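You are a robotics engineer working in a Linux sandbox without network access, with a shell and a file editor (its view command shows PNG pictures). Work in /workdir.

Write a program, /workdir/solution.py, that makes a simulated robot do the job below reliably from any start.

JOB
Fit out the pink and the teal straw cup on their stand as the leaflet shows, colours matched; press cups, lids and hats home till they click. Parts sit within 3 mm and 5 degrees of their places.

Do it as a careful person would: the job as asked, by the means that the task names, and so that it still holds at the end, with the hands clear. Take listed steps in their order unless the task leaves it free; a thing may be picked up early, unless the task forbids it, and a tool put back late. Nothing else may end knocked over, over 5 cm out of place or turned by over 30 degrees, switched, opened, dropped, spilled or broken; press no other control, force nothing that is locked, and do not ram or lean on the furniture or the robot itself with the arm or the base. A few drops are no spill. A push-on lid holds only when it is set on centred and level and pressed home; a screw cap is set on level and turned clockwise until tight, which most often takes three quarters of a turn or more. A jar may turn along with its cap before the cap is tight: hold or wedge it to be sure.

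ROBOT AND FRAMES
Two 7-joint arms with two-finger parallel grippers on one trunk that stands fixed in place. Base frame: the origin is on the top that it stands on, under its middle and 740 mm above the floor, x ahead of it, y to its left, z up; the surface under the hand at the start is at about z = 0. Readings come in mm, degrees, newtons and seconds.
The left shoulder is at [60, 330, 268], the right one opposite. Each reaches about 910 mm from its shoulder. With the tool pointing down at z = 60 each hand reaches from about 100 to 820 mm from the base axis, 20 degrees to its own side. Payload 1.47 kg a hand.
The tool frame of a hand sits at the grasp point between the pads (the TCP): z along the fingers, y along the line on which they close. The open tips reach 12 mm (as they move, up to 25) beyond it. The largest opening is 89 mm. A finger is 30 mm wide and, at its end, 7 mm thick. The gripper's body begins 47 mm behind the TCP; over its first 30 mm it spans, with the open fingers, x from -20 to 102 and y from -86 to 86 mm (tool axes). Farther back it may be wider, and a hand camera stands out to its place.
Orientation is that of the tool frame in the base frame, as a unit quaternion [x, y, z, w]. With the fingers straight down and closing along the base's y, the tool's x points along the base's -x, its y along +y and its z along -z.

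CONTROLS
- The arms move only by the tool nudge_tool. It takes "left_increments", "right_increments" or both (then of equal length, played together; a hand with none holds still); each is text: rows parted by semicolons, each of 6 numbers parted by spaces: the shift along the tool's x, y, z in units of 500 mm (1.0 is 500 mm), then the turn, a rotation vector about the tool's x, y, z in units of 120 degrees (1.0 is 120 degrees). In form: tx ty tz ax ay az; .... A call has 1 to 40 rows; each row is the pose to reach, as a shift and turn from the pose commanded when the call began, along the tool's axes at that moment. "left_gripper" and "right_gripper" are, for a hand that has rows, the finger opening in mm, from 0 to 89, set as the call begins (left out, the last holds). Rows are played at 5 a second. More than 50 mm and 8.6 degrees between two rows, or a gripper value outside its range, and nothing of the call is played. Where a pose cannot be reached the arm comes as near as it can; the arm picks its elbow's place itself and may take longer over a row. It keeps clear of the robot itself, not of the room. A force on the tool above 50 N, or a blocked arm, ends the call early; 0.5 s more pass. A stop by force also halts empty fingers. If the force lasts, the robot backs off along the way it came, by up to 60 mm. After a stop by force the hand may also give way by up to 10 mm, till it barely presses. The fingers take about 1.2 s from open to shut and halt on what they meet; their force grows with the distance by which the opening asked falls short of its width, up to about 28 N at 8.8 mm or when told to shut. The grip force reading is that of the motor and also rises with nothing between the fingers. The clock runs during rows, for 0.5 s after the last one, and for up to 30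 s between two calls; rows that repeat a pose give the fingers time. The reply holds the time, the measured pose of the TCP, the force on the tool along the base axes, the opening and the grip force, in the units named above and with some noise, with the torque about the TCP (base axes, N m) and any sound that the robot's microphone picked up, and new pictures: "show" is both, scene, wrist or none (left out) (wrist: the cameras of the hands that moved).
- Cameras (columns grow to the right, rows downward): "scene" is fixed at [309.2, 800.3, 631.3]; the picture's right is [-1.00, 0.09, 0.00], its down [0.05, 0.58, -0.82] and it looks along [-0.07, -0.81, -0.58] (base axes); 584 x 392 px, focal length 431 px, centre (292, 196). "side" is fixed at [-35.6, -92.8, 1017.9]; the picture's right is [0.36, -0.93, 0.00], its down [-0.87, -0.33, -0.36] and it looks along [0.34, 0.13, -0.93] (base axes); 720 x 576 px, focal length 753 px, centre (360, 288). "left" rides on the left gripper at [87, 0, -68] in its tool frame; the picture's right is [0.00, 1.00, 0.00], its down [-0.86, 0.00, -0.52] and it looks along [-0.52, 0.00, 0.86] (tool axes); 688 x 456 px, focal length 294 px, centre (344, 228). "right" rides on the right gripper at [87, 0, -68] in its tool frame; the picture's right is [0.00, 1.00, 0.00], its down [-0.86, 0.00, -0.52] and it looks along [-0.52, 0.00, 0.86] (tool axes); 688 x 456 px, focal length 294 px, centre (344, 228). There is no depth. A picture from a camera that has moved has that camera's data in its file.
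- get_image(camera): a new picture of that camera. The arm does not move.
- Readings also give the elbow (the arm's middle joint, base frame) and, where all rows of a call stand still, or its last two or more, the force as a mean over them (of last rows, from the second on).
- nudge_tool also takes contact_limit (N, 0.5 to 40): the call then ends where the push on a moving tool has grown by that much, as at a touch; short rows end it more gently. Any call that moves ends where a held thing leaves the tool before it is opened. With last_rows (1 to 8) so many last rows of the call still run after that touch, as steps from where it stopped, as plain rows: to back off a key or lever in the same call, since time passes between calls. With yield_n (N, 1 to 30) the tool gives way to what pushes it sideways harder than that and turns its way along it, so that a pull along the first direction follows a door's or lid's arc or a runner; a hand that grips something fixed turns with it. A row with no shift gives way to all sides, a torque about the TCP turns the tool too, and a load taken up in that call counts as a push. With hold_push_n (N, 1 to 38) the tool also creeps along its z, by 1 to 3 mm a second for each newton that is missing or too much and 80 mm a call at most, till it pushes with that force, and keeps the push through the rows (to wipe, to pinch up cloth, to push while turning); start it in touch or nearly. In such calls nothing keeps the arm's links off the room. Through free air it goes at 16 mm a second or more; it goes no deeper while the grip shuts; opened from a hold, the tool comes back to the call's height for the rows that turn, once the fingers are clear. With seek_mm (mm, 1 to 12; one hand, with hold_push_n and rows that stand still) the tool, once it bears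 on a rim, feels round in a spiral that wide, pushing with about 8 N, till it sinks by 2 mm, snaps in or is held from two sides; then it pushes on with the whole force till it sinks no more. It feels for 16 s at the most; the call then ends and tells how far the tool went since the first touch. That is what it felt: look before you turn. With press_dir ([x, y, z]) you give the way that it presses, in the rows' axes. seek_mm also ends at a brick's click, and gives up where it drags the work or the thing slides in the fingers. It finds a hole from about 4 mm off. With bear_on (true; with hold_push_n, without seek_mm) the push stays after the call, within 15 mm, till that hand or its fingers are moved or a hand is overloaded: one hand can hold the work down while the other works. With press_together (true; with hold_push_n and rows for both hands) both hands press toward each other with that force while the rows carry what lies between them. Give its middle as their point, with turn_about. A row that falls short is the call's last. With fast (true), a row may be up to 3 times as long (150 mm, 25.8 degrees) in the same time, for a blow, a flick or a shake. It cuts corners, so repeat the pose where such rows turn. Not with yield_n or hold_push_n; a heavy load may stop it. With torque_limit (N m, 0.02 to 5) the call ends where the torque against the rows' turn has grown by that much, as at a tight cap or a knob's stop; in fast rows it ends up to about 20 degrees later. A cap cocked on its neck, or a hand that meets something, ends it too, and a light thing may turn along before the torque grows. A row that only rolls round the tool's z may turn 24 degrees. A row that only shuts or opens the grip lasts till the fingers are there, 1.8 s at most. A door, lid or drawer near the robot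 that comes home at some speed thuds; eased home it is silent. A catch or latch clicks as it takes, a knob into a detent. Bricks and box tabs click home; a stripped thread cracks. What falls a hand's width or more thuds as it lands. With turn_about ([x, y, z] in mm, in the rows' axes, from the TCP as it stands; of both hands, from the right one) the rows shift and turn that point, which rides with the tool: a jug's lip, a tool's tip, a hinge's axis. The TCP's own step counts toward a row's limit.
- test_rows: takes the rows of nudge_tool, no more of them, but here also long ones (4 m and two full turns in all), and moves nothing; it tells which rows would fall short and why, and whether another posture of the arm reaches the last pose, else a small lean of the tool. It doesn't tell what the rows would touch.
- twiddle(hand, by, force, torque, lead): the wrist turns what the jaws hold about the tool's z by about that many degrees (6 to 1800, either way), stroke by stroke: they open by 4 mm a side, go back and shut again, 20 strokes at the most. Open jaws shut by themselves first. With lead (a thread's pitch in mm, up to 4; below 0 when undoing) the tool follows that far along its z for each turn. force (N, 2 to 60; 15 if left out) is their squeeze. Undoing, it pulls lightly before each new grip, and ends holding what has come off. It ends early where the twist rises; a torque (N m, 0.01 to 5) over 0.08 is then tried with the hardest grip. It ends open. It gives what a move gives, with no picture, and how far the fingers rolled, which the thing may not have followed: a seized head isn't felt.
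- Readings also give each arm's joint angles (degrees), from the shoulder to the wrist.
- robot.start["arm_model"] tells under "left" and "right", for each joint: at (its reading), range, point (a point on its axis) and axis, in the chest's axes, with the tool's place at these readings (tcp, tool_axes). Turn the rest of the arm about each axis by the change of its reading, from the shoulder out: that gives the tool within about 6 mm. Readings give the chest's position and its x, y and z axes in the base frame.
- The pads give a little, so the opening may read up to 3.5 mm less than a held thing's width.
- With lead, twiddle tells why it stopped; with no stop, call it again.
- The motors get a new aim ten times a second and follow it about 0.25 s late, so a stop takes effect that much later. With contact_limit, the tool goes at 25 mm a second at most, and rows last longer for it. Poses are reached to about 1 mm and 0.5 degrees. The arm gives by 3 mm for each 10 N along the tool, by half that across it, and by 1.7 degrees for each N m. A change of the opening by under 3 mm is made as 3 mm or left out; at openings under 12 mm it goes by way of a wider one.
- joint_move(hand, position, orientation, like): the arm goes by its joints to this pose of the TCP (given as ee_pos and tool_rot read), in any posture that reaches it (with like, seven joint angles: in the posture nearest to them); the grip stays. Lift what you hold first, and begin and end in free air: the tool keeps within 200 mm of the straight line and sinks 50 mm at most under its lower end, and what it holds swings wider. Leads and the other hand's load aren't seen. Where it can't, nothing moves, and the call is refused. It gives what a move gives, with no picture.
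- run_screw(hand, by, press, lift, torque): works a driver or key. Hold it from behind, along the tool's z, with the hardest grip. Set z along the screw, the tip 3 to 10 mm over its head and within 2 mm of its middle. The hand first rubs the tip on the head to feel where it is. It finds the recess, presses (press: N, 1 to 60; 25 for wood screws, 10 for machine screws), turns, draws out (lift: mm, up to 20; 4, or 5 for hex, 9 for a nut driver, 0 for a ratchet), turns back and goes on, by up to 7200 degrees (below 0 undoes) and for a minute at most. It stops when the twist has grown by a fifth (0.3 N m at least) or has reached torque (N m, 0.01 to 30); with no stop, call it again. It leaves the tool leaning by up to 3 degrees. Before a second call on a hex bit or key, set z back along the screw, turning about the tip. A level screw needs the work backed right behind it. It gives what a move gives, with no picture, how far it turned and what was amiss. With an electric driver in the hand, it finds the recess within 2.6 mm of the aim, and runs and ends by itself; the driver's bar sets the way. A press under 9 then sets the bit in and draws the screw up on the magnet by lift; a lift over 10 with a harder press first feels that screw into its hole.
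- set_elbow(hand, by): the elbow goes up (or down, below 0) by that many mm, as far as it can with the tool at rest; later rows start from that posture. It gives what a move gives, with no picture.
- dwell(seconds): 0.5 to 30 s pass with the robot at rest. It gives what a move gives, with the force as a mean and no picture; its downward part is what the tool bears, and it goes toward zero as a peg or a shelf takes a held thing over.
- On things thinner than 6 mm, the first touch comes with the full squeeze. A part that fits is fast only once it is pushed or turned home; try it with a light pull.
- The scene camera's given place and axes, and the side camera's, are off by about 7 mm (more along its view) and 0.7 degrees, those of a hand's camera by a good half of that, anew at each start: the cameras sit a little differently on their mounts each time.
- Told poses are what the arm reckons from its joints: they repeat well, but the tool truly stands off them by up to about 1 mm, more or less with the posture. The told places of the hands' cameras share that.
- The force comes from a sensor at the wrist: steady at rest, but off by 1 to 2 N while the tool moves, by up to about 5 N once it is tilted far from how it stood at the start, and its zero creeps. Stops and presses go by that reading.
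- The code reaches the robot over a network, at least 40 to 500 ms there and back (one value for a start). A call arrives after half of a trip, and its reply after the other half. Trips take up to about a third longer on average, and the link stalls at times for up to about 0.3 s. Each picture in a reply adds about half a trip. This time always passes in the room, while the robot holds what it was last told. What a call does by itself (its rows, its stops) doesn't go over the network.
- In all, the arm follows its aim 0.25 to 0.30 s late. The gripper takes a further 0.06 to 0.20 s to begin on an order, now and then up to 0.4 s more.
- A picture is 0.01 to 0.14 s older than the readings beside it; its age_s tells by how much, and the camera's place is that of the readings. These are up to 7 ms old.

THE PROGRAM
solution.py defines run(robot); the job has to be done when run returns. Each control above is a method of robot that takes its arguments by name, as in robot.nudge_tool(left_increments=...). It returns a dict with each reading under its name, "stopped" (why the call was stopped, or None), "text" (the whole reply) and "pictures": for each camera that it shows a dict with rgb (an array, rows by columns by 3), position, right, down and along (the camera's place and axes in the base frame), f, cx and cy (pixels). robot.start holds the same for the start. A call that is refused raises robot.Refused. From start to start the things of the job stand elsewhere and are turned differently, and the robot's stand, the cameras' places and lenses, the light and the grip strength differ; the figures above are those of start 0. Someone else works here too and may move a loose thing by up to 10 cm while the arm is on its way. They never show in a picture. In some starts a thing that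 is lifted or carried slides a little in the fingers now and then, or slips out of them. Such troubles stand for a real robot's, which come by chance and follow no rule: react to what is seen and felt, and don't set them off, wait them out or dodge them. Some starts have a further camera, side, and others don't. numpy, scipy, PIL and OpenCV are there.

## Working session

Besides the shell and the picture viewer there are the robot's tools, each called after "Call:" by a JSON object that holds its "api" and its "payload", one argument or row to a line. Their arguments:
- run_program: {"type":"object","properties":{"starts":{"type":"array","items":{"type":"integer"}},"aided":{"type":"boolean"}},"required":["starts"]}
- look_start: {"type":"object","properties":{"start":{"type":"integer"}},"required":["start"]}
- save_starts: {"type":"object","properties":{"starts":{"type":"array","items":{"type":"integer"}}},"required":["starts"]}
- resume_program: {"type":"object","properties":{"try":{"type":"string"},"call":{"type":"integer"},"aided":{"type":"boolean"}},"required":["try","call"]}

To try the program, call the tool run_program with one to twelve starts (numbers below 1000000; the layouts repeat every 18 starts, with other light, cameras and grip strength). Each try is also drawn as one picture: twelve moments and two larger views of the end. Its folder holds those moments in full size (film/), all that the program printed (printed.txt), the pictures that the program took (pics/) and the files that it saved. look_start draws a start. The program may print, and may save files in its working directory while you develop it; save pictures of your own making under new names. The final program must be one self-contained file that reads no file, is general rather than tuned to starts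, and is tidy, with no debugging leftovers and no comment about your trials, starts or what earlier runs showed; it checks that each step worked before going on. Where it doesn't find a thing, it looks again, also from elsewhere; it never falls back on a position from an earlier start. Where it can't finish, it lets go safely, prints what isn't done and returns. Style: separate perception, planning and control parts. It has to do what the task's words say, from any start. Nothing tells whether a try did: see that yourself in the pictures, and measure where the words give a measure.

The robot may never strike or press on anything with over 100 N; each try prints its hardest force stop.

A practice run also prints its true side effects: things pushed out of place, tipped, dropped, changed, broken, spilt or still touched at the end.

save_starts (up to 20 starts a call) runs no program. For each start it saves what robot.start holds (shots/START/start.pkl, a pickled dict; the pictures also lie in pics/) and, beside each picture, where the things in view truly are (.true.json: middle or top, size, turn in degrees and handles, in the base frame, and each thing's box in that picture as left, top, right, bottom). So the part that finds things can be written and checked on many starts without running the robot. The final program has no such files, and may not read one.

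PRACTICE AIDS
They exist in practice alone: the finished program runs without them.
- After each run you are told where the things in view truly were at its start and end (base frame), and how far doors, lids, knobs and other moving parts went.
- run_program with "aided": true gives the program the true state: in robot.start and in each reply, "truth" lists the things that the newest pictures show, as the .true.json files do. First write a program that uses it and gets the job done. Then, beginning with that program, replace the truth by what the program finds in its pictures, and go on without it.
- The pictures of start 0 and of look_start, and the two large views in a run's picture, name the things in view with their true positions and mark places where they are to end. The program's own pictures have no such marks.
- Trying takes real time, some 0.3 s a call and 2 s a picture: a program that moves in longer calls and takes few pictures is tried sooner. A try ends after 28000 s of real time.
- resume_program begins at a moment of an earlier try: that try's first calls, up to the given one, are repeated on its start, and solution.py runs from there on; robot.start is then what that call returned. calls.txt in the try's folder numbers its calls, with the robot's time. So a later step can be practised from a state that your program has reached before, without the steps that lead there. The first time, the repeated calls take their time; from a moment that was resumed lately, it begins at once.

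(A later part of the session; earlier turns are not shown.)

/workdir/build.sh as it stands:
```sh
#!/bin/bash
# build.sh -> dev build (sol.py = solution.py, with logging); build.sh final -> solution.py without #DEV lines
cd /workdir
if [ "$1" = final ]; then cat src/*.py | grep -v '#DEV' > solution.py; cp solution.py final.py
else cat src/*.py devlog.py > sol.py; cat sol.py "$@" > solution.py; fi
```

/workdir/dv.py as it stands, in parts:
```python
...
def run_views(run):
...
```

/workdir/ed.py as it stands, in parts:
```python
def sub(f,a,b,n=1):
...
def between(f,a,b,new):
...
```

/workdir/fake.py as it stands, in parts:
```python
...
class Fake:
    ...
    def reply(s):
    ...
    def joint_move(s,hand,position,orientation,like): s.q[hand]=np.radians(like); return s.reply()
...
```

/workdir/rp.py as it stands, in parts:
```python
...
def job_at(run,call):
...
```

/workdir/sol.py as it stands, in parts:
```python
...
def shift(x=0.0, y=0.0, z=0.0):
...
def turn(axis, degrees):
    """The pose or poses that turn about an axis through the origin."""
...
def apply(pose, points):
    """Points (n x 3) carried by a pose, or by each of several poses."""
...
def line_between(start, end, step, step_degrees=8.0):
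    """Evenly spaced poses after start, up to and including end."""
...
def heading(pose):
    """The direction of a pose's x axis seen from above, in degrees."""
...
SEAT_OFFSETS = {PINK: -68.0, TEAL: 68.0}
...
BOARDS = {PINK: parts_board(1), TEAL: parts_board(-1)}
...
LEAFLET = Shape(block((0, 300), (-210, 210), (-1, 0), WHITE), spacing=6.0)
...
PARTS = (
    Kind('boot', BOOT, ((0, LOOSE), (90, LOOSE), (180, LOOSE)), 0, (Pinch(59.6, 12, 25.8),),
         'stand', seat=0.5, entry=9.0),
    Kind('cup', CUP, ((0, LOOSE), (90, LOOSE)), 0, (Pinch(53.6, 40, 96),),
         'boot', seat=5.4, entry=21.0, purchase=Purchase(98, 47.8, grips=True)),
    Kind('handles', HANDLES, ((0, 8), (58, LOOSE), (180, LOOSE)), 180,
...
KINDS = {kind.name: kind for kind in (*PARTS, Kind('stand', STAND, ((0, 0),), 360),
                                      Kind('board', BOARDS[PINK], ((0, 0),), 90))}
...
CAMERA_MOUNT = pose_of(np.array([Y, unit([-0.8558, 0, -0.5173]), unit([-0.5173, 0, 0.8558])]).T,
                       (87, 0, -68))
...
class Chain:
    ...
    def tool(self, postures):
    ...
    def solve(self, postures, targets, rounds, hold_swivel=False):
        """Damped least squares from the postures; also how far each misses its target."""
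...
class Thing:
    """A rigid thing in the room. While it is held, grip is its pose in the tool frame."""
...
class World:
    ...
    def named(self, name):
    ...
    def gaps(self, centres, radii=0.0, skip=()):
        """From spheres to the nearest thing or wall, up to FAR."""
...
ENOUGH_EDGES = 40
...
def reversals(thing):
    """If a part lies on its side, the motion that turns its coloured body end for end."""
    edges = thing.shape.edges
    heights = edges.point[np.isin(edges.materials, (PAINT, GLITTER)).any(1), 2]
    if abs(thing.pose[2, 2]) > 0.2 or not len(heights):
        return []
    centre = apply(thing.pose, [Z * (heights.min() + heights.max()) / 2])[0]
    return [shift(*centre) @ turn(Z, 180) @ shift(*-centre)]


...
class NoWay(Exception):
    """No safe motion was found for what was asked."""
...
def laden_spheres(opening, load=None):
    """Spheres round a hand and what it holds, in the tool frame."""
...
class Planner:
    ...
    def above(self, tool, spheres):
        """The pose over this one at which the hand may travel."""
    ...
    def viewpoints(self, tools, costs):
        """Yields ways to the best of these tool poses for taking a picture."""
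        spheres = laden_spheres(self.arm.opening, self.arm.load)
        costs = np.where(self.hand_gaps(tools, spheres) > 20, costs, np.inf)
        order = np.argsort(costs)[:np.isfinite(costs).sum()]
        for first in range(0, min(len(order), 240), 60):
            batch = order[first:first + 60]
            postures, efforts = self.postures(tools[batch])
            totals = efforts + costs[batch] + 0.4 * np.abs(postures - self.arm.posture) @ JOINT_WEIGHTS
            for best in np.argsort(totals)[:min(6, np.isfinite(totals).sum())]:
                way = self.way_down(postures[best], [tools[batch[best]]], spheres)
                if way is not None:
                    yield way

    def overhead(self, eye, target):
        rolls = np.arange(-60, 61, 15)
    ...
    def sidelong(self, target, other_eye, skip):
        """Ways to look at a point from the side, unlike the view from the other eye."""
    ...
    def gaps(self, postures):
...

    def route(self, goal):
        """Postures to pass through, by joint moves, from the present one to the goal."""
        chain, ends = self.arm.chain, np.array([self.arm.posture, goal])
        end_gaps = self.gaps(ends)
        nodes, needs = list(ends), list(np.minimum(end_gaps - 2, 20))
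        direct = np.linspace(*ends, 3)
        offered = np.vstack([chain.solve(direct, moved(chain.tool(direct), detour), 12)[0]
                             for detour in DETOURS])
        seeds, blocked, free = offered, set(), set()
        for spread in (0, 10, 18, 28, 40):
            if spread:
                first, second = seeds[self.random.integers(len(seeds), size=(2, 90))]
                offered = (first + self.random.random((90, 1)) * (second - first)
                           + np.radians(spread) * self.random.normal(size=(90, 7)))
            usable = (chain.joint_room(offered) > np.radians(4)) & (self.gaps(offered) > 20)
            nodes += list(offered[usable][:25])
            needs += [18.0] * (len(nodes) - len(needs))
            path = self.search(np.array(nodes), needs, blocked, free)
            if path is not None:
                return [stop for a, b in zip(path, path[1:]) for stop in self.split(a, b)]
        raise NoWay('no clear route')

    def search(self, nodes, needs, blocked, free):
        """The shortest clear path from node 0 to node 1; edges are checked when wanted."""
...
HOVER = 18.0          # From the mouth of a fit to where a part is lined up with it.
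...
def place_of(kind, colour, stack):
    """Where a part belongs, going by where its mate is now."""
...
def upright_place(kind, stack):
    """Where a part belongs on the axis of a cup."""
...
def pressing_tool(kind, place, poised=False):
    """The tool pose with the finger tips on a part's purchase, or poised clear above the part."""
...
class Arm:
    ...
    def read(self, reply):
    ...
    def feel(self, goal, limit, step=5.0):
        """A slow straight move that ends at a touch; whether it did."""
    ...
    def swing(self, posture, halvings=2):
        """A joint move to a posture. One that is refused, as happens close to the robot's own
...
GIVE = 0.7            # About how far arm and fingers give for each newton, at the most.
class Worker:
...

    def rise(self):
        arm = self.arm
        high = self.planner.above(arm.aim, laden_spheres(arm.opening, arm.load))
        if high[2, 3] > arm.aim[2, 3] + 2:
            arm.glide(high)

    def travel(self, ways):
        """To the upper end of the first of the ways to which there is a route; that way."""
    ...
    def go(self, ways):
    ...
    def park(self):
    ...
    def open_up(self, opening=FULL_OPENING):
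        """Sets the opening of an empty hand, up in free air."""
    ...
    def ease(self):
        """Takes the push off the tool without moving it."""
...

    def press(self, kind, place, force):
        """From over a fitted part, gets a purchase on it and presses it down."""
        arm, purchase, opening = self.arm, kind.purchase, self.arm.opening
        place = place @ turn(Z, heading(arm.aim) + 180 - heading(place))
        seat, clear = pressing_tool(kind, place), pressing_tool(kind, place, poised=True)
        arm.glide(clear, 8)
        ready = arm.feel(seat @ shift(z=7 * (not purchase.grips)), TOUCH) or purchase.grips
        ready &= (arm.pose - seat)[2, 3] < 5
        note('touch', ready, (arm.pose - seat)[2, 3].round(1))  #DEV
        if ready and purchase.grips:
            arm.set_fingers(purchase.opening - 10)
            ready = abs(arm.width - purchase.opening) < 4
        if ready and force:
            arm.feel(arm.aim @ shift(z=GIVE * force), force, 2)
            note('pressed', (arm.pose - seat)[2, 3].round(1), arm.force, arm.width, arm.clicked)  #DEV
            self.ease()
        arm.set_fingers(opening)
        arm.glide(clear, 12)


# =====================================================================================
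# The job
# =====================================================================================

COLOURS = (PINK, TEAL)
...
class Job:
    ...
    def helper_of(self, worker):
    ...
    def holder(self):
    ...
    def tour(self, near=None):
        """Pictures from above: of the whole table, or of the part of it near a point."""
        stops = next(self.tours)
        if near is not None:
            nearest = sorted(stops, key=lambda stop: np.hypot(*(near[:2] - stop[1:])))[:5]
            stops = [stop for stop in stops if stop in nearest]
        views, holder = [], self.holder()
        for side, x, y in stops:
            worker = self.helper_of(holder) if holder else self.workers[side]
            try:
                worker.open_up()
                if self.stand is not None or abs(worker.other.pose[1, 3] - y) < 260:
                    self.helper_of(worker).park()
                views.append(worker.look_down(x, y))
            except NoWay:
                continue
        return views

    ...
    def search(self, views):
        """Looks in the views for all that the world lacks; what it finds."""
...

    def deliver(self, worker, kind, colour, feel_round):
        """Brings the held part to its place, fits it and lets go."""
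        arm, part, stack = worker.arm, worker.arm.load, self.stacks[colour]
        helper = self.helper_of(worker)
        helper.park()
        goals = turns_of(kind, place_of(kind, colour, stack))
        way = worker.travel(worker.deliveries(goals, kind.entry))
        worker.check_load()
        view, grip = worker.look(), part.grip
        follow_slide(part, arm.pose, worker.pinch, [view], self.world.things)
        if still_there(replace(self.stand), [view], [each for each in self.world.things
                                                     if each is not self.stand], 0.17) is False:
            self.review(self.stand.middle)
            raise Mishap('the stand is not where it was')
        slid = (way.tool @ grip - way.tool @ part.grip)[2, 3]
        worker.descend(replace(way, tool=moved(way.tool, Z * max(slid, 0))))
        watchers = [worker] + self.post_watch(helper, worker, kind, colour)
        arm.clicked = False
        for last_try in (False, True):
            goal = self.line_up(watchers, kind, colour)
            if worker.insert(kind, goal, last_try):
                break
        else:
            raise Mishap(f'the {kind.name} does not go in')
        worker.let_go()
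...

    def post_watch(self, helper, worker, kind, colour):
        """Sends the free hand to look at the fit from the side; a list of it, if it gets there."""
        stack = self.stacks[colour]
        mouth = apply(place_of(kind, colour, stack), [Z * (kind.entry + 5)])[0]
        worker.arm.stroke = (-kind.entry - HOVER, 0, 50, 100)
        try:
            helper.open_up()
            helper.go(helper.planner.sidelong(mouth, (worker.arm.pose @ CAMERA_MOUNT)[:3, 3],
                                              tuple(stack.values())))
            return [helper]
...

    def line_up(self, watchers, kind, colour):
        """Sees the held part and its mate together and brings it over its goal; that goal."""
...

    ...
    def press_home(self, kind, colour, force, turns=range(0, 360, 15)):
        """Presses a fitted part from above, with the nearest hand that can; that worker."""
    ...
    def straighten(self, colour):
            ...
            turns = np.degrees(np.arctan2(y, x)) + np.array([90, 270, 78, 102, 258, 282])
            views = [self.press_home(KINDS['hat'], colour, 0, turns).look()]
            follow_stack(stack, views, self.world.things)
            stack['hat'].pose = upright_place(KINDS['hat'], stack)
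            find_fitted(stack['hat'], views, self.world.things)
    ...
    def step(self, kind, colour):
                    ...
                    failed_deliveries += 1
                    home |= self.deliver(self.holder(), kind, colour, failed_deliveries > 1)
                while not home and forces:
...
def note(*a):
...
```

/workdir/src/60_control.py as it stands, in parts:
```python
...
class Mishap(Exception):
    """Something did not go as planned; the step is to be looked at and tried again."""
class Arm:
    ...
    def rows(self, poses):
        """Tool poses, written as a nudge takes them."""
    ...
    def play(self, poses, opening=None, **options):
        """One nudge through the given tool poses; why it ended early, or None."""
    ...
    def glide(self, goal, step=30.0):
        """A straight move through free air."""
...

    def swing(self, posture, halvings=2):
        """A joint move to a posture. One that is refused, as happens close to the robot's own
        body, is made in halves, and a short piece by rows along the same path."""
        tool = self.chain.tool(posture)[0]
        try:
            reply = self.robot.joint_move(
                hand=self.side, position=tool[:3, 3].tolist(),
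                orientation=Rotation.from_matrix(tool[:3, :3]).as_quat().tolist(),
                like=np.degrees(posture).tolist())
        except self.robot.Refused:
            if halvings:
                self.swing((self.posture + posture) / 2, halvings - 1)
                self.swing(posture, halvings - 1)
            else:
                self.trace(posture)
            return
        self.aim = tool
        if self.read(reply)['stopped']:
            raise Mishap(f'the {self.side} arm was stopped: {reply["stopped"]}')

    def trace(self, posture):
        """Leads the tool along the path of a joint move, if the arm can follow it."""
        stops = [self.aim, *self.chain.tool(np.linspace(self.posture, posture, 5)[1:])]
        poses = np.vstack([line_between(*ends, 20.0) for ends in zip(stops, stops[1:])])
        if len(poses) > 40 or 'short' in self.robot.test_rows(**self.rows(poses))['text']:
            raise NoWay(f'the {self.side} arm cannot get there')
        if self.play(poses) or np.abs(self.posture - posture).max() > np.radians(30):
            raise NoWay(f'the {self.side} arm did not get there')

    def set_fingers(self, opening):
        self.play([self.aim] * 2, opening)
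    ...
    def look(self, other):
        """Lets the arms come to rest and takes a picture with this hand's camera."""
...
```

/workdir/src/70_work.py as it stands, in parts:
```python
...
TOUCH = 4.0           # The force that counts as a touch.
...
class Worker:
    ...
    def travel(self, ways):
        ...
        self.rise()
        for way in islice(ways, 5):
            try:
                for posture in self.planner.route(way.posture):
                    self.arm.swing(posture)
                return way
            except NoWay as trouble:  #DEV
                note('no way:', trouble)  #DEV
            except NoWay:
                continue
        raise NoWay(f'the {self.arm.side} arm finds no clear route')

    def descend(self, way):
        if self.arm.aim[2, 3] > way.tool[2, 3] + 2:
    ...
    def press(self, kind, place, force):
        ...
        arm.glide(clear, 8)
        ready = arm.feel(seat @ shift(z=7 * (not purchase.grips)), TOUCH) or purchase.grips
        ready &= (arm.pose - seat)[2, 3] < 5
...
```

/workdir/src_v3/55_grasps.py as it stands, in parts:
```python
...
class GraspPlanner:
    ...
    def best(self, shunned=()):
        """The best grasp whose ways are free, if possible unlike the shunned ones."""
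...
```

```bash
cd /workdir; cat >> rp.py <<'E'

def hold_state(run, call):
    """job with the holder at its pose in the first view at or after call, the helper as it was at call"""
    d,R=run_views(run); c=min(k for k in R if k>=call); job=job_at(run,call); r=R[c]
    job.world.things=[Thing(n,BOARDS[c] if n=='board' else LEAFLET if n=='leaflet' else KINDS[n].shape,p,c,g) for n,c,p,g in r['things']]
    W=job.world; job.stand=W.named('stand')[0]
    for col in COLOURS:
        seat=apply(job.stand.pose,[[SEAT_OFFSETS[col],0,0]])[0]; job.stacks[col]={'stand':job.stand}
        for k in PARTS:
            for t in W.named(k.name):
                if np.linalg.norm((t.pose[:3,3]-seat)[:2])<8 and t.grip is None: job.stacks[col][k.name]=t
    w=job.workers[r['side']]; a=w.arm; part=next(t for t in W.things if t.grip is not None)
    q=job.robot.q[a.side]
    for T in line_between(a.chain.tool(q)[0], r['tool'], 20.0): q=a.chain.solve(q[None],T[None],10)[0][0]
    job.robot.q[a.side]=q; a.load=part; w.pinch=KINDS[part.name].pinches[0]; job.robot.w[a.side]=w.pinch.width; a.opening=max(w.pinch.width-10,0)
    a.read(job.robot.reply()); a.aim=a.pose
    col=min(COLOURS,key=lambda col:np.linalg.norm(apply(job.stand.pose,[[SEAT_OFFSETS[col],0,0]])[0][:2]-part.pose[:2,3]))
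    return job,w,KINDS[part.name],col
E
cat > twatch.py <<'E'
from rp import *
import sys
for run,call in [('023_start133',508),('023_start133',612),('023_start133',732),('023_start134',204),('023_start131',242)]:
    job,w,kind,col=hold_state(run,call+1); h=job.helper_of(w); stack=job.stacks[col]
    mouth = apply(place_of(kind, col, stack), [Z * (kind.entry + 5)])[0]
    w.arm.stroke = (-kind.entry - HOVER, 0, 50, 100)
    print(run,call,w.arm.side,kind.name,'tool',w.arm.pose[:3,3].round(),w.arm.pose[:3,2].round(2),'helper at',h.arm.pose[:3,3].round(),np.degrees(h.arm.posture).round(), 'gap',h.planner.gaps(h.arm.posture[None]))
    for i,way in enumerate(islice(h.planner.sidelong(mouth,(w.arm.pose@CAMERA_MOUNT)[:3,3],tuple(stack.values())),14)):
        t=time.time()
        try: r=len(h.planner.route(way.posture))
        except NoWay: r=None
        print('  ',i,way.tool[:3,3].round(),np.degrees(way.posture).round(),h.planner.gaps(way.posture[None]).round(),r,round(time.time()-t,1))
E
python twatch.py
```

```text
023_start133 508 left straw tool [185.  -2. 302.] [-0.76  0.65  0.  ] helper at [ 358. -302.  296.] [-16. -14.  30. 119. -10. 100. 147.] gap [-27.58588436]
   0 [114. -39. 223.] [ 76. -26.  30. 147. 150. -41.  81.] [21.] None 0.5
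   1 [ 83. -77. 229.] [104. -14.  30. 152. 133. -63.  72.] [35.] 6 1.9
   2 [130. -51. 223.] [  26.  -53.   30.  156. -136.  -42.  -33.] [15.] None 1.8
   3 [102. -24. 223.] [143. -51. -30. 159. -61.  80. -69.] [21.] None 1.7
   4 [ 85. -69. 240.] [126. -27.   0. 151. 136. -58. 106.] [25.] None 1.7
   5 [106. -63. 187.] [114.   5.  32. 171. 105. -75.  74.] [13.] None 1.9
   6 [ 68. -81. 204.] [ 115.  -33.   29.  167.  -49.   82. -146.] [19.] None 1.7
   7 [ 85. -34. 262.] [145. -54. -30. 150. -49.  86. -77.] [25.] None 2.1
   8 [100. -54. 262.] [148. -30. -30. 139. 138. -67.  93.] [24.] None 1.9
   9 [109. -96. 229.] [140. -32.   0. 167. 124. -65.  68.] [23.] None 1.8
   10 [  95. -103.  204.] [130.   4.  30. 173. 119. -75.  76.] [25.] None 2.1
   11 [ 171. -123.  204.] [  20.    8.  -30.  167. -119.  -78.  -74.] [11.] None 0.9
   12 [  57. -121.  250.] [114. -19.  30. 152. 142. -70.  71.] [30.] None 1.8
   13 [ 99. -90. 230.] [ 85. -22.  60. 164. 130. -57.  32.] [32.] None 1.7
023_start133 612 left charm tool [168.  16. 241.] [-0.16  0.47 -0.87] helper at [ 364. -310.  297.] [-57. -20.  60. 115.   1. 102. 147.] gap [17.56762733]
   0 [ 64. -88. 217.] [-159.   45.  -34.  164.  125.  -66.    4.] [18.] None 1.8
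   1 [ 66. -43. 290.] [166. -58. -30. 148. -57. 105. -62.] [15.] None 1.8
   2 [ 76. -69. 280.] [140. -38.   0. 159. 124. -64. 170.] [18.] None 1.8
   3 [ 95. -57. 222.] [147.  25.   0. 171. 101. -84.  15.] [12.] None 0.8
   4 [  27. -124.  238.] [148. -11.  30. 169. -51. 108. 160.] [25.] None 1.0
   5 [ 67. -79. 254.] [ 147.  -34.    0.  163.  -57.   99. -145.] [21.] None 1.7
   6 [  48. -103.  311.] [138. -31.   0. 142. 142. -75. 105.] [33.] None 1.9
   7 [  65. -126.  300.] [162. -59.   0. 164. 130. -79. 161.] [42.] None 2.2
   8 [ 68. -83. 247.] [158.  17.   0. 169. 113. -85.   6.] [17.] None 1.2
   9 [291.  20. 280.] [-17.  17.  60. 105.  25.  94.  -6.] [19.] 1 0.0
   10 [298. -24. 254.] [-34.  19.  60. 120.  43.  93. -54.] [13.] 1 0.0
   11 [304.  19. 254.] [ 22.  49.  30.  66.  19. 131. 144.] [14.] 1 0.0
   12 [  57. -120.  300.] [108. -25.  30. 145. 144. -74.  58.] [44.] None 1.4
   13 [  8. -56. 300.] [141. -50.   0. 156. -49.  84. -13.] [13.] None 1.4
023_start133 732 left hat tool [187.   5. 221.] [-0.64  0.31 -0.7 ] helper at [ 358. -302.  297.] [-16. -15.  30. 119. -10. 100. 147.] gap [28.94994445]
   0 [ 83. -76. 279.] [ 99. -21.  30. 146. 138. -66.  58.] [36.] None 1.7
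   1 [ 85. -68. 290.] [124. -29.   0. 143. 139. -65.  96.] [35.] None 1.9
   2 [102. -23. 273.] [151. -55. -30. 152. -60.  92. -71.] [19.] None 1.8
   3 [114. -39. 273.] [113. -26.   0. 142. 138. -56.  91.] [12.] None 1.9
   4 [ 64. -89. 217.] [137. -19.  30. 176. -62. 101. 157.] [19.] None 1.6
   5 [101. -52. 246.] [ 85.  -6.  60. 170. 105. -71. -15.] [20.] None 1.8
   6 [ 68. -80. 253.] [ 147.  -34.    0.  163.  -56.  100. -145.] [24.] None 1.8
   7 [  95. -102.  253.] [127. -10.  30. 171. 121. -75.  59.] [50.] None 2.0
   8 [100. -53. 312.] [150. -31. -30. 131. 139. -75.  89.] [29.] None 1.9
   9 [109. -95. 279.] [137. -37.   0. 159. 127. -70.  55.] [23.] None 1.9
   10 [ 75. -68. 279.] [ 76.  -8.  60. 145. 129. -76.  31.] [15.] None 1.4
   11 [ 171. -123.  253.] [  22.   -4.  -30.  165. -121.  -78.  -60.] [15.] None 1.6
   12 [  28. -125.  237.] [148. -11.  30. 169. -51. 109. 160.] [25.] None 1.4
   13 [ 195. -107.  279.] [-31. -59.  30. 154.  61. 117. 110.] [12.] 1 0.0
023_start134 204 left cup tool [226. -18. 131.] [-0.59  0.39 -0.71] helper at [ 365. -311.  297.] [-57. -20.  59. 115.   1. 102. 147.] gap [40.37800948]
   0 [137. -96. 136.] [ 95. -31.  20. 165. 139. -37. 100.] [25.] None 1.7
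   1 [ 119. -108.  100.] [149.   7.  -2. 166. 122. -75.  72.] [25.] None 1.9
   2 [ 135. -104.  126.] [ 83. -25.  45. 163. 137. -48.  67.] [16.] None 1.4
   3 [136. -61. 159.] [102. -14.  -1. 147. 145. -44.  97.] [16.] None 1.8
   4 [ 101. -132.  157.] [103. -36.  27. 167. 149. -44. 103.] [25.] None 1.6
   5 [126. -96. 126.] [105.   1.  34. 162. 121. -70.  54.] [25.] None 1.9
   6 [ 201. -187.  146.] [  12.  -11.  -27.  159. -139.  -65.  -87.] [20.] None 2.2
   7 [  62. -115.  121.] [  93.  -31.   52.  160.  -33.   86. -147.] [25.] None 1.5
   8 [127. -38. 159.] [  37.  -60.   59.  162.   33.   52. -133.] [25.] None 1.4
   9 [  78. -115.  146.] [ 76.  -5.  62. 151. 140. -67.  88.] [25.] None 1.5
   10 [ 119. -113.  190.] [106. -33.   0. 156. 150. -48.  79.] [48.] None 1.5
   11 [ 219. -181.  157.] [  22.  -22.  -28.  161. -143.  -48. -121.] [25.] 3 0.6
   12 [ 183. -150.  190.] [  30.  -39.    0.  158. -155.  -45.  -60.] [32.] None 1.9
   13 [ 247. -185.  146.] [-63. -50.  51. 154.  56. 115.  81.] [25.] 1 0.0
023_start131 242 right handles tool [380. 170. 177.] [ 0.  0. -1.] helper at [315. 276. 197.] [-57. -46.  25. 164.  59.  92. 107.] gap [25.36231777]
   0 [264. 170. 185.] [ 46. -25.  30. 156. 144. -41. 102.] [29.] None 1.9
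   1 [268. 200. 185.] [ 76. -41.   0. 168. 131. -44.  94.] [24.] None 1.9
   2 [280. 228. 185.] [  -6.  -49.    0.  167. -143.  -36.  -61.] [23.] None 2.7
   3 [262. 207. 174.] [ 69. -30.  25. 170. 129. -50.  68.] [21.] None 1.6
   4 [315. 275. 174.] [-60. -46.  28. 164.  60.  93. 106.] [25.] 1 0.0
   5 [268. 140. 185.] [ 50.  -8.  30. 146. 137. -53. 125.] [23.] None 1.5
   6 [287. 270. 149.] [ -20.    9.  -36.  166. -119.  -79.  -75.] [24.] 4 0.9
   7 [298. 253. 185.] [ -28.  -32.    0.  165. -129.  -48. -109.] [15.] 4 0.6
   8 [244. 166. 149.] [  73.  -34.   27.  168.  -50.   82. -146.] [21.] None 1.6
   9 [447. 275. 174.] [-44.   5.  30. 124.  39.  82. -17.] [25.] 2 0.1
   10 [280. 112. 185.] [  7. -51.  60. 157.   8.  52. -99.] [24.] None 1.4
   11 [516. 280. 195.] [-36.  27.  30.  98.  24.  90. -14.] [24.] 2 0.2
   12 [213. 170. 206.] [ 58. -30.  30. 156. 151. -51. 104.] [50.] None 1.8
   13 [264.  98. 149.] [  54.    6.   31.  132.  -46.  103. -130.] [25.] None 1.7
```

```bash
cd /workdir; cat src/40_perception.py
```

```text
# =====================================================================================
# Perception: pictures, and the fitting of models to their edges
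# =====================================================================================

TINT = np.array([0.58, -1.0, 0.42], np.float32)   # Above 0 on pink, below on teal, 0 on wood.
TINT_SIGNS = {PINK: 1.0, TEAL: -1.0}
LENS_SPREADS = np.r_[3.0, 3.0, 6.0, np.full(3, np.radians(0.35))]
VIEW_SPREADS = np.r_[np.full(3, 0.4), np.full(3, np.radians(0.08))]


@dataclass(eq=False)
class Lens:
    """What is known of a hand camera: its true pose in its told frame, and its colour cast."""
    error: np.ndarray = field(default_factory=lambda: np.eye(4))
    gains: np.ndarray = None


def grey_gains(rgb):
    """Gains that make the picture's pale surfaces neutral."""
    pixels = rgb[::4, ::4].reshape(-1, 3).astype(np.float32)
    pixels = pixels[(pixels.min(1) > 70) & (pixels.max(1) < 245)]
    shares = pixels / pixels.mean(1, keepdims=True)
    cast = np.ones(3, np.float32)
    for tolerance in (0.2, 0.12, 0.08):
        pale = np.abs(shares - cast).max(1) < tolerance
        cast = np.median(shares[pale], axis=0) if pale.any() else cast
    return 1 / cast


class View:
    """A picture from a hand camera, with the pose of that hand. screens are the spheres of
    the robot that may be in the way."""

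    def __init__(self, picture, lens, tool, screens):
        self.told = tool @ CAMERA_MOUNT
        self.focal, self.centre = picture['f'], np.array([picture['cx'], picture['cy']]) - 0.5
        self.lens, self.tool, self.screens = lens, tool, screens
        if lens.gains is None:
            lens.gains = grey_gains(picture['rgb'])
        self.rgb = cv2.GaussianBlur(picture['rgb'] * lens.gains, (0, 0), 0.55)
        self.size = np.array(self.rgb.shape[1::-1])

    @property
    def camera(self):
        return self.told @ self.lens.error

    def project(self, points):
        """Pixels and depths."""
        camera = self.camera
        local = (points - camera[:3, 3]) @ camera[:3, :3]
        depth = np.maximum(local[..., 2], 1e-3)
        return self.centre + self.focal * local[..., :2] / depth[..., None], depth

    def rays(self, pixels):
        local = np.concatenate([(pixels - self.centre) / self.focal,
                                np.ones_like(pixels[..., :1])], -1)
        return unit(local @ self.camera[:3, :3].T)

    def inside(self, pixels, margin=0.0):
        return ((pixels >= margin) & (pixels <= self.size - 1 - margin)).all(-1)

    def hidden(self, points, things):
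        """Which points the robot or the things hide."""
        to_eye = self.camera[:3, 3] - points
        lengths = np.linalg.norm(to_eye, axis=1)
        to_eye = to_eye / lengths[:, None]
        offsets = self.screens[:, :3] - points[:, None]
        along = np.einsum('nki,ni->nk', offsets, to_eye)
        nearest = np.clip(along, 0, lengths[:, None])
        aside = np.einsum('nki,nki->nk', offsets, offsets) - nearest * (2 * along - nearest)
        hidden = (aside < (self.screens[:, 3] + 2.0) ** 2).any(1)
        for thing in things:
            back = inverse(thing.pose)
            starts, ways = apply(back, points), to_eye @ back[:3, :3].T
            ways[np.abs(ways) < 1e-9] = 1e-9
            walls = (np.array([thing.shape.low, thing.shape.high])[:, None] - starts) / ways
            enter = np.maximum(walls.min(0).max(1), 0.8)
            leave = np.minimum(walls.max(0).min(1), lengths)
            rays = np.flatnonzero((enter < leave) & ~hidden)
            travel = enter[rays]
            while len(rays):
                gap = thing.shape.distance(starts[rays] + ways[rays] * travel[:, None])
                hidden[rays[gap < -0.25]] = True
                travel = travel + np.maximum(gap, 0) + 1.2
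                going = (gap >= -0.25) & (travel < leave[rays])
                rays, travel = rays[going], travel[going]
        return hidden


@dataclass
class Contour:
    """The edge points of a thing that a view shows, and what lies on their two sides."""
    view: View
    thing: Thing
    points: np.ndarray      # In the thing's frame.
    across: np.ndarray      # In the picture, toward the inner side.
    inner: np.ndarray
    outer: np.ndarray       # -1 where the background shows.
    shade: np.ndarray       # 1 where the inner side is the brighter, -1 where the darker.


def contour_of(thing, view, things, spacing=3.0):
    edges, pose = thing.shape.edges, thing.pose
    eye = apply(inverse(pose), [view.camera[:3, 3]])[0]
    facing = np.einsum('nki,ni->nk', edges.normals, unit(eye - edges.point))
    rises = edges.normals @ pose[2, :3]
    first = np.where((facing > 0).all(1), rises.argmax(1), facing.argmax(1))
    rows = np.arange(len(first))
    inner, outer = edges.materials[rows, first], edges.materials[rows, 1 - first]
    convex = np.sum(edges.normals[:, 0] * edges.inward[:, 1], axis=1) < 1e-6
    silhouette = (facing.max(1) > 0) & (facing.min(1) <= 0) & convex
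    crease = (facing.min(1) > 0.1) & ((inner != outer) | (np.ptp(rises, axis=1) > 0.55))
    pixels, depth = view.project(apply(pose, edges.point))
    chosen = np.flatnonzero((silhouette | crease) & view.inside(pixels, 5) & (depth > 20))
    ahead = view.project(apply(pose, edges.point[chosen] + 0.1 * edges.tangent[chosen]))[0]
    ahead -= pixels[chosen]
    across = unit(ahead[:, ::-1] * [1, -1])
    toward = np.where(silhouette[chosen, None], -edges.normals[chosen].sum(1),
                      edges.inward[chosen, first[chosen]])
    beside = view.project(apply(pose, edges.point[chosen] + 0.1 * unit(toward)))[0] - pixels[chosen]
    across *= np.sign(np.sum(across * beside, axis=1))[:, None]
    drawn_out = np.linalg.norm(ahead, axis=1) * depth[chosen] / view.focal > 0.025
    chosen, across = chosen[drawn_out], across[drawn_out]
    cells = np.c_[np.floor(pixels[chosen] / spacing), np.round(across)]
    sparse = np.unique(cells, axis=0, return_index=True)[1]
    chosen, across = chosen[sparse], across[sparse]
    seen = ~view.hidden(apply(pose, edges.point[chosen]), things)
    chosen, across = chosen[seen], across[seen]
    inner, outer = (np.where(side == PAINT, thing.colour or WHITE, side) for side in (inner, outer))
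    shade = np.where(crease | (rises[rows, first] > 0.5), 1.0, -1.0)
    return Contour(view, thing, edges.point[chosen], across, inner[chosen],
                   np.where(silhouette & (outer != HOLLOW), -1, outer)[chosen], shade[chosen])


def tint_sign(materials, colour):
    signs = np.select([materials == PINK, materials == TEAL], [1.0, -1.0], 0.0)
    return np.where(materials == GLITTER, TINT_SIGNS.get(colour, 0.0), signs)[:, None]


def edge_strengths(contour, colours):
    """How well each place on the search lines looks like the edge that the model has there."""
    slopes = colours[:, 4:] - colours[:, :-4]
    slopes = (slopes[:, 1:-1] + colours[:, 4:-2] - colours[:, 2:-4]) / 1.6
    outside, inside = colours[:, :-6], colours[:, 6:]
    scale = colours.mean((1, 2))[:, None] + 25
    tint_slope, light_slope = slopes @ TINT / scale, slopes.mean(-1) / scale
    any_slope = np.linalg.norm(slopes, axis=-1) / scale / np.sqrt(3)
    inner_sign = tint_sign(contour.inner, contour.thing.colour)
    outer_sign = tint_sign(contour.outer, contour.thing.colour)
    tinted_inside, tinted_outside = (np.clip(inner_sign * (side @ TINT) / (side.mean(-1) + 15) / 0.3,
                                             0, 1) for side in (inside, outside))
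    colour_edge = np.sign(inner_sign - outer_sign) * tint_slope
    shading = contour.shade[:, None] * light_slope * tinted_inside * tinted_outside ** 2
    inner, outer = contour.inner[:, None], contour.outer[:, None]
    whiteness = (inside.min(-1) / (inside.max(-1) + 1)) ** 2
    return np.select(
        [(inner_sign != 0) & (inner == outer), (inner == GLITTER) & (outer < 0),
         (inner_sign != 0) & (outer < 0), inner_sign != outer_sign,
         (inner == WHITE) & (contour.shade[:, None] > 0), inner == WHITE, inner == BLACK,
         outer == HOLLOW, inner == HOLLOW],
        [1.2 * shading, np.maximum(colour_edge, 0) + 0.4 * any_slope,
         np.maximum(colour_edge * tinted_inside, 1.2 * shading), colour_edge,
         np.where(light_slope > 0, any_slope, 0) * whiteness, 0.6 * any_slope * whiteness,
         -light_slope * (outer < 0) * (inside.max(-1) < 75), light_slope, 0 * light_slope],
        0.7 * any_slope)


def find_edges(contour, reach):
    """Where the picture has each edge, within reach pixels of the model's, and how clearly."""
    view = contour.view
    pixels = view.project(apply(contour.thing.pose, contour.points))[0]
    steps = np.arange(-np.ceil(2 * reach) - 4, np.ceil(2 * reach) + 5) / 2
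    lines = pixels[:, None] + steps[:, None] * contour.across[:, None]
    along = contour.across[:, None, ::-1] * [1, -1]
    colours = np.mean([cv2.remap(view.rgb, (lines + side * along).astype(np.float32), None,
                                 cv2.INTER_LINEAR, borderMode=cv2.BORDER_REPLICATE)
                       for side in (-1.2, 0, 1.2)], axis=0)
    strengths = edge_strengths(contour, colours)
    before, here, after = strengths[:, :-2], strengths[:, 1:-1], strengths[:, 2:]
    steps = steps[4:-4]
    peaks = np.where((here >= before) & (here > after), np.clip(here, 0, None), 0)
    rows = np.arange(len(pixels))
    best = (np.sqrt(peaks) * np.exp(-0.7 * (steps / reach) ** 2)).argmax(1)
    before, here, after = before[rows, best], here[rows, best], after[rows, best]
    offsets = steps[best] + 0.25 * (before - after) / np.minimum(before - 2 * here + after, -1e-6)
    clearness = np.clip((peaks[rows, best] - 0.025) / 0.12, 0, 1)
    return pixels + np.where(clearness > 0, offsets, 0)[:, None] * contour.across, clearness


@dataclass
class Belief:
    """Where a thing is expected, and how firmly: the inverse covariance of its twist."""
    thing: Thing
    pose: np.ndarray
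    firmness: np.ndarray
    views: list = None      # The only views to look for it in, if not in all.
    riders: tuple = ()      # Things that are fixed to it.


def belief(thing, across=10.0, up=10.0, tilt=10.0, yaw=10.0, axes=np.eye(3), pivot=(0, 0, 0),
           spin=0.0):
    """A belief in a thing's present pose, with spreads in mm and degrees along the given axes.
    It turns about the pivot, a point of its own, and by spin about its own z besides."""
    spreads = np.r_[np.broadcast_to(across, 2), up, np.radians(np.r_[np.broadcast_to(tilt, 2), yaw])]
    modes = np.c_[np.kron(np.eye(2), axes) * spreads, np.r_[0, 0, 0, thing.pose[:3, 2] * np.radians(spin)]]
    modes[:3] += np.cross(thing.pose[:3, :3] @ pivot, modes[3:].T).T
    return Belief(thing, thing.pose, np.linalg.inv(modes @ modes.T))


@dataclass
class Fit:
    """The share of a thing's expected edges that were found, their count and its covariance."""
    support: float
    count: int
    covariance: np.ndarray

    @property
    def merit(self):
        return self.support * self.count ** 0.3

    def refutes(self, least):
        """Whether many edges should have shown, and no more than this share did."""
        return self.count >= ENOUGH_EDGES and self.support <= least


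ENOUGH_EDGES = 40
EDGE_NOISE = 0.7    # In pixels.


def edge_rates(contour, found, origin):
    """The distances from the model's edges to those found, and their rates of change
    with a twist of the thing about the origin and with a twist of the lens."""
    view, points = contour.view, apply(contour.thing.pose, contour.points)
    pixels, depth = view.project(points)
    slant = np.sum(contour.across * (pixels - view.centre), axis=1)
    local = np.c_[view.focal * contour.across, -slant] / depth[:, None]
    pull = local @ view.camera[:3, :3].T
    return (np.sum((found - pixels) * contour.across, axis=1),
            np.c_[pull, np.cross(points - origin, pull)],
            -np.c_[local, np.cross(apply(inverse(view.camera), points), local)])


def fit(beliefs, views, others=(), reaches=(6, 4, 2.5, 1.5, 1.5), lenses=(), keep_shifts=False):
    """Moves the things, and the given lenses, till the models' edges lie on the pictures'.
    Each view may shift a little, since the arms know their poses only so well."""
    things = [each.thing for each in beliefs]
    carriers = {thing: each.thing for each in beliefs for thing in (each.thing, *each.riders)}
    mounts = {thing: inverse(carrier.pose) @ thing.pose for thing, carrier in carriers.items()}
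    scene = list(dict.fromkeys([*carriers, *others]))
    copies = {view: copy(view) for each in beliefs for view in each.views or views}
    items = [*things, *lenses, *copies.values()]
    slots = {item: np.arange(6 * k, 6 * k + 6) for k, item in enumerate(items)}
    for reach in reaches:
        contours = [contour_of(thing, copies[view], scene) for each in beliefs
                    for thing in (each.thing, *each.riders) for view in each.views or views]
        matches = [(each, *find_edges(each, reach)) for each in contours if len(each.points)]
        for width in (0.8 * reach, 0.5 * reach, 0.4 * reach):
            priors = [(each.thing, each.firmness, twist_between(each.thing.pose, each.pose))
                      for each in beliefs]
            priors += [(lens, np.diag(LENS_SPREADS ** -2), twist_between(lens.error, np.eye(4)))
                       for lens in lenses]
            priors += [(shifted, np.diag(VIEW_SPREADS ** -2),
                        twist_between(np.eye(4), inverse(shifted.told) @ view.told))
                       for view, shifted in copies.items()]
            matrix, vector, tallies = normal_equations(priors, matches, width, slots, carriers)
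            step = np.linalg.solve(matrix, vector)
            poses = {thing: twisted(thing.pose, step[slots[thing]]) for thing in things}
            for thing, carrier in carriers.items():
                thing.pose = twisted(poses[carrier] @ mounts[thing], np.zeros(6))
            for lens in lenses:
                lens.error = lens.error @ twisted(np.eye(4), step[slots[lens]])
            for shifted in copies.values():
                shifted.told = shifted.told @ twisted(np.eye(4), step[slots[shifted]])
    if keep_shifts:
        for view, shifted in copies.items():
            view.told = shifted.told
    covariance = np.linalg.inv(matrix)
    return [Fit(tallies[thing][0] / max(tallies[thing][1], 1), int(tallies[thing][1]),
                covariance[np.ix_(slots[thing], slots[thing])]) for thing in things]


def fit_widely(expected, motions, views, others, favour=1.04):
    """Fits a thing from where it is expected and from where each motion would bring it.
    It is left at the best result, with some favour for the first."""
    things = (expected.thing, *expected.riders)
    starts, results = [thing.pose for thing in things], []
    for motion in (np.eye(4), *motions):
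        for thing, start in zip(things, starts):
            thing.pose = motion @ start
        found = fit([replace(expected, pose=motion @ expected.pose)], views, others,
                    (6, 4, 2.5, 1.5))[0]
        results.append((found.merit * (1 if results else favour), found,
                        [thing.pose for thing in things]))
    _, found, poses = max(results, key=lambda result: result[0])
    for thing, pose in zip(things, poses):
        thing.pose = pose
    return found


def ring_of(radius, count=6):
    """Level shifts to all sides."""
    angles = np.arange(count) * 2 * np.pi / count
    return pose_of(position=radius * np.c_[np.cos(angles), np.sin(angles), 0 * angles])


def normal_equations(priors, matches, width, slots, carriers):
    """One robust least-squares step, and for each thing its edges found and expected."""
    matrix, vector = np.zeros((6 * len(slots),) * 2), np.zeros(6 * len(slots))
    for item, firmness, pull in priors:
        matrix[np.ix_(slots[item], slots[item])] += firmness
        vector[slots[item]] += firmness @ pull
    tallies = {thing: np.zeros(2) for thing in carriers.values()}
    for contour, found, clearness in matches:
        thing = carriers[contour.thing]
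        misses, rates, view_rates = edge_rates(contour, found, thing.pose[:3, 3])
        index = np.concatenate([slots[item] for item in (thing, contour.view, contour.view.lens)
                                if item in slots])
        rates = np.hstack([rates, view_rates, view_rates])[:, :len(index)]
        weights = clearness / (1 + (misses / width) ** 2) ** 2 / EDGE_NOISE ** 2
        matrix[np.ix_(index, index)] += rates.T @ (rates * weights[:, None])
        vector[index] += rates.T @ (misses * weights)
        tallies[thing] += clearness @ np.exp(-(misses / 1.1) ** 2), len(misses)
    return matrix, vector, tallies
```

```bash
cd /workdir; cp -r src src_v4; python - <<'E'
from ed import *
sub('40','''    _, found, poses = max(results, key=lambda result: result[0])
''','''    best = max(results, key=lambda result: result[0])
    _, found, poses = best if best[1].count > ENOUGH_EDGES / 2 else results[0]
''')
sub('50','''        """Yields ways to the best of these tool poses for taking a picture."""
''','''        """Yields ways to the best of these tool poses, first those that are easy to get to."""
''')
sub('50','''        order = np.argsort(costs)[:np.isfinite(costs).sum()]
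        for first in range(0, min(len(order), 240), 60):''','''        order, hard = np.argsort(costs)[:np.isfinite(costs).sum()], []
        for first in range(0, min(len(order), 360), 60):''')
sub('50','''                if way is not None:
                    yield way

    def overhead''','''                if way is not None and self.route(way.posture, spreads=(0,)):
                    yield way
                elif way is not None:
                    hard.append(way)
        yield from hard

    def overhead''')
sub('50','''    def route(self, goal):
        """Postures to pass through, by joint moves, from the present one to the goal."""''','''    def route(self, goal, spreads=(0, 10, 18, 28, 40)):
        """Postures to pass through, by joint moves, from the present one to the goal; none if
        there is no clear route. Detours are drawn at random, with these spreads in degrees."""''')
sub('50','for spread in (0, 10, 18, 28, 40):','for spread in spreads:')
sub('50','''        raise NoWay('no clear route')
''','''        return []
''')
between('70','''        for way in islice(ways, 5):''','''        raise NoWay(f'the {self.arm.side} arm finds no clear route')''','''        for way in islice(ways, 5):
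            route = self.planner.route(way.posture)
            try:
                for posture in route:
                    self.arm.swing(posture)
            except NoWay:
                note('no way: refused')  #DEV
                continue
            if route:
                return way
            note('no way: no route')  #DEV
''')
sub('70','ready = arm.feel(seat @ shift(z=7 * (not purchase.grips)), TOUCH) or purchase.grips','''ready = (arm.feel(seat, TOUCH) or True if purchase.grips
                 else arm.feel(seat @ shift(z=7), TOUCH, 2))''')
E
grep -n -B3 -A22 'def travel' src/70_work.py; cat ed.py
```

```text
25-        if high[2, 3] > arm.aim[2, 3] + 2:
26-            arm.glide(high)
27-
28:    def travel(self, ways):
29-        """To the upper end of the first of the ways to which there is a route; that way."""
30-        self.parked = False
31-        self.rise()
32-        for way in islice(ways, 5):
33-            route = self.planner.route(way.posture)
34-            try:
35-                for posture in route:
36-                    self.arm.swing(posture)
37-            except NoWay:
38-                note('no way: refused')  #DEV
39-                continue
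40-            if route:
41-                return way
42-            note('no way: no route')  #DEV
43-        raise NoWay(f'the {self.arm.side} arm finds no clear route')
44-
45-    def descend(self, way):
46-        if self.arm.aim[2, 3] > way.tool[2, 3] + 2:
47-            self.arm.glide(way.tool)
48-
49-    def go(self, ways):
50-        self.descend(self.travel(ways))
def sub(f,a,b,n=1):
    f='/workdir/src/'+[x for x in __import__('os').listdir('/workdir/src') if x.startswith(f)][0]
    s=open(f).read(); assert a in s,(f,a); open(f,'w').write(s.replace(a,b) if n==0 else s.replace(a,b,n))
def between(f,a,b,new):
    f='/workdir/src/'+[x for x in __import__('os').listdir('/workdir/src') if x.startswith(f)][0]
    s=open(f).read(); i=s.index(a); j=s.index(b,i+1) if b else len(s); open(f,'w').write(s[:i]+new+s[j:])
```

```bash
cd /workdir; python - <<'E'
from ed import *
between('70','''        for way in islice(ways, 5):''','''        raise NoWay(f'the {self.arm.side} arm finds no clear route')''','''        for way in islice(ways, 5):
            route = self.planner.route(way.posture)
            if route and all(self.arm.swing(posture) for posture in route):
                return way
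            note('no way:', 'refused' if route else 'no route')  #DEV
''')
between('60','''    def swing(self''','''    def set_fingers''','''    def swing(self, posture, halvings=2):
        """A joint move to a posture; whether it got there. One that is refused, as happens near
        the robot's own body, is made in halves, and a short piece by rows along the same path."""
        tool = self.chain.tool(posture)[0]
        try:
            reply = self.robot.joint_move(
                hand=self.side, position=tool[:3, 3].tolist(),
                orientation=Rotation.from_matrix(tool[:3, :3]).as_quat().tolist(),
                like=np.degrees(posture).tolist())
        except self.robot.Refused:
            if not halvings:
                return self.trace(posture)
            return (self.swing((self.posture + posture) / 2, halvings - 1)
                    and self.swing(posture, halvings - 1))
        self.aim = tool
        if self.read(reply)['stopped']:
            raise Mishap(f'the {self.side} arm was stopped: {reply["stopped"]}')
        return True

    def trace(self, posture):
        """Leads the tool along the path of a joint move; whether the arm could follow it."""
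        stops = [self.aim, *self.chain.tool(np.linspace(self.posture, posture, 5)[1:])]
        poses = np.vstack([line_between(*ends, 20.0) for ends in zip(stops, stops[1:])])
        if len(poses) > 40 or 'short' in self.robot.test_rows(**self.rows(poses))['text']:
            return False
        return not self.play(poses) and np.abs(self.posture - posture).max() < np.radians(30)

''')
between('70','''    def press(self, kind''',None,'''    def press(self, kind, place, force):
        """From over a fitted part, gets a purchase on it and presses it down."""
        arm, opening = self.arm, self.arm.opening
        place = place @ turn(Z, heading(arm.aim) + 180 - heading(place))
        clear = pressing_tool(kind, place, poised=True)
        arm.glide(clear, 8)
        if self.get_purchase(kind.purchase, pressing_tool(kind, place)) and force:
            arm.feel(arm.aim @ shift(z=GIVE * force), force, 2)
            note('pressed', (arm.pose - pressing_tool(kind, place))[2, 3].round(1), arm.force, arm.width, arm.clicked)  #DEV
            self.ease()
        arm.set_fingers(opening)
        arm.glide(clear, 12)

    def get_purchase(self, purchase, seat):
        """Brings the fingers round a part, or their tips onto it; whether they bear on it.
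        Tips come down slowly, since a knock may latch a part before it is home."""
        arm = self.arm
        if not purchase.grips:
            return arm.feel(seat @ shift(z=7), TOUCH, 2) and (arm.pose - seat)[2, 3] < 5
        if arm.feel(seat, TOUCH) and (arm.pose - seat)[2, 3] > 5:
            return False
        arm.set_fingers(purchase.opening - 10)
        return abs(arm.width - purchase.opening) < 4
''')
between('80','''    def post_watch(''','''    def line_up(''','''    def post_watch(self, worker, kind, colour):
        """Sends the free hand to look at a fit from the side; the workers that see it then."""
        stack, helper, arm = self.stacks[colour], self.helper_of(worker), worker.arm
        mouth = apply(place_of(kind, colour, stack), [Z * (kind.entry + 5)])[0]
        depth = 0 if arm.load is None else kind.entry + HOVER
        arm.stroke = np.linspace(-depth, max((worker.high_pose() - arm.aim)[2, 3], 50 - depth), 5)
        try:
            helper.open_up()
            helper.go(helper.planner.sidelong(mouth, (arm.pose @ CAMERA_MOUNT)[:3, 3],
                                              tuple(stack.values())))
            return [worker, helper]
        except NoWay:
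            return [worker]
        finally:
            arm.stroke = (0,)

''')
sub('80','''        helper = self.helper_of(worker)
        helper.park()
        goals''','''        self.helper_of(worker).park()
        goals''')
sub('80','watchers = [worker] + self.post_watch(helper, worker, kind, colour)','watchers = self.post_watch(worker, kind, colour)')
sub('80','def deliver(self, worker, kind, colour, feel_round):','def deliver(self, worker, kind, colour):')
sub('80','self.deliver(self.holder(), kind, colour, failed_deliveries > 1)','self.deliver(self.holder(), kind, colour)')
between('70','''    def rise(self):''','''    def travel(''','''    def high_pose(self):
        return self.planner.above(self.arm.aim, laden_spheres(self.arm.opening, self.arm.load))

    def rise(self):
        if self.high_pose()[2, 3] > self.arm.aim[2, 3] + 2:
            self.arm.glide(self.high_pose())

''')
sub('80','''            views = [self.press_home(KINDS['hat'], colour, 0, turns).look()]
''','''            worker = self.press_home(hat, colour, 0, turns)
            views = [each.look() for each in self.post_watch(worker, hat, colour)]
''')
sub('80','''        stack = self.stacks[colour]
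        for _ in range(3):
            x, y, _ =''','''        stack, hat = self.stacks[colour], KINDS['hat']
        for _ in range(3):
            x, y, _ =''')
sub('80',"upright_place(KINDS['hat'], stack)","upright_place(hat, stack)")
E
grep -n 'NoWay' src/60_control.py; ./build.sh; python - <<'E'
import glob,re
for d in sorted(glob.glob('/workdir/runs/02[3]_start*'))+sorted(glob.glob('/workdir/runs/01[5-9]_start*')):
    try: snaps=[l for l in open(d+'/replies.txt') if 'heard: snap' in l]
    except: continue
    print(d[-12:],[ (re.search(r"'contact_limit': ([\d.]+)",l) or [0,'-'])[1] for l in snaps])
E
```

```text
023_start126 ['26', '26', '10.0', '10.0', '4.0', '10.0']
023_start128 ['26', '26', '10.0', '10.0', '4.0', '4.0']
023_start131 ['26', '26', '10.0', '4.0', '10.0', '4.0']
023_start133 ['26', '26', '10.0', '10.0', '4.0', '4.0']
023_start134 ['26', '26', '10.0', '10.0', '4.0', '4.0']
023_start138 ['26', '26', '10.0', '10.0', '10.0', '10.0']
023_start139 ['26', '26', '10.0', '10.0', '-', '4.0']
023_start141 ['26', '26', '4.0', '10.0', '10.0', '4.0']
023_start143 ['26', '26', '10.0', '10.0', '10.0', '10.0']
016_start108 ['26', '26', '26', '10.0']
016_start109 ['26', '26', '10.0', '26']
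016_start110 ['26', '26', '10.0', '10.0']
016_start113 ['26', '26', '26', '4.0']
016_start114 ['26', '26', '4.0', '10.0', '4.0', '10.0']
016_start115 ['26', '26']
016_start116 ['26']
016_start122 ['26', '26', '10.0', '10.0']
017_start108 []
017_start115 []
018_start126 []
018_start127 ['26', '26', '10.0', '10.0', '4.0', '10.0']
018_start128 ['26', '26', '10.0', '10.0']
018_start131 ['26', '-', '10.0', '10.0', '10.0']
018_start133 ['26', '26', '10.0', '4.0', '4.0']
018_start134 ['26', '26', '26', '4.0', '10.0', '4.0']
018_start136 ['26', '26', '10.0', '4.0', '10.0', '4.0']
018_start137 ['26', '26', '10.0', '4.0', '10.0', '4.0']
018_start138 []
018_start139 ['26', '26', '10.0', '10.0', '10.0', '10.0']
018_start141 ['26', '26', '10.0', '10.0']
018_start143 ['26', '26', '10.0', '10.0', '10.0', '10.0']
019_start128 []
019_start133 []
019_start141 []
```

```bash
cd /workdir; cat > twatch.py <<'E'
from rp import *
import sys
for run,call in [('023_start133',508),('023_start133',612),('023_start133',732),('023_start134',204),('023_start131',242)]:
    job,w,kind,col=hold_state(run,call+1); h=job.helper_of(w); t=time.time(); n=job.robot.n
    r=job.post_watch(w,kind,col)
    print(run,call,kind.name,len(r),h.arm.pose[:3,3].round(),np.degrees(h.arm.posture).round(),job.robot.n-n,round(time.time()-t,1))
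E
python twatch.py
```

```text
023_start133 508 straw 2 [ 93. -61. 253.] [  14.  -70.   30.  157. -124.  -61.   22.] 5 2.0
023_start133 612 charm 2 [288. -12. 280.] [-31.  -3.  60. 118.  42.  95. -12.] 1 0.8
023_start133 732 hat 2 [154. -64. 324.] [-29. -81.  30. 143.  62. 124. 161.] 1 2.2
023_start134 204 cup 2 [ 247. -185.  146.] [-65. -46.  60. 158.  60. 107.  77.] 2 2.8
023_start131 242 handles 2 [315. 275. 174.] [-60. -43.  30. 166.  62.  90. 103.] 2 1.0
```

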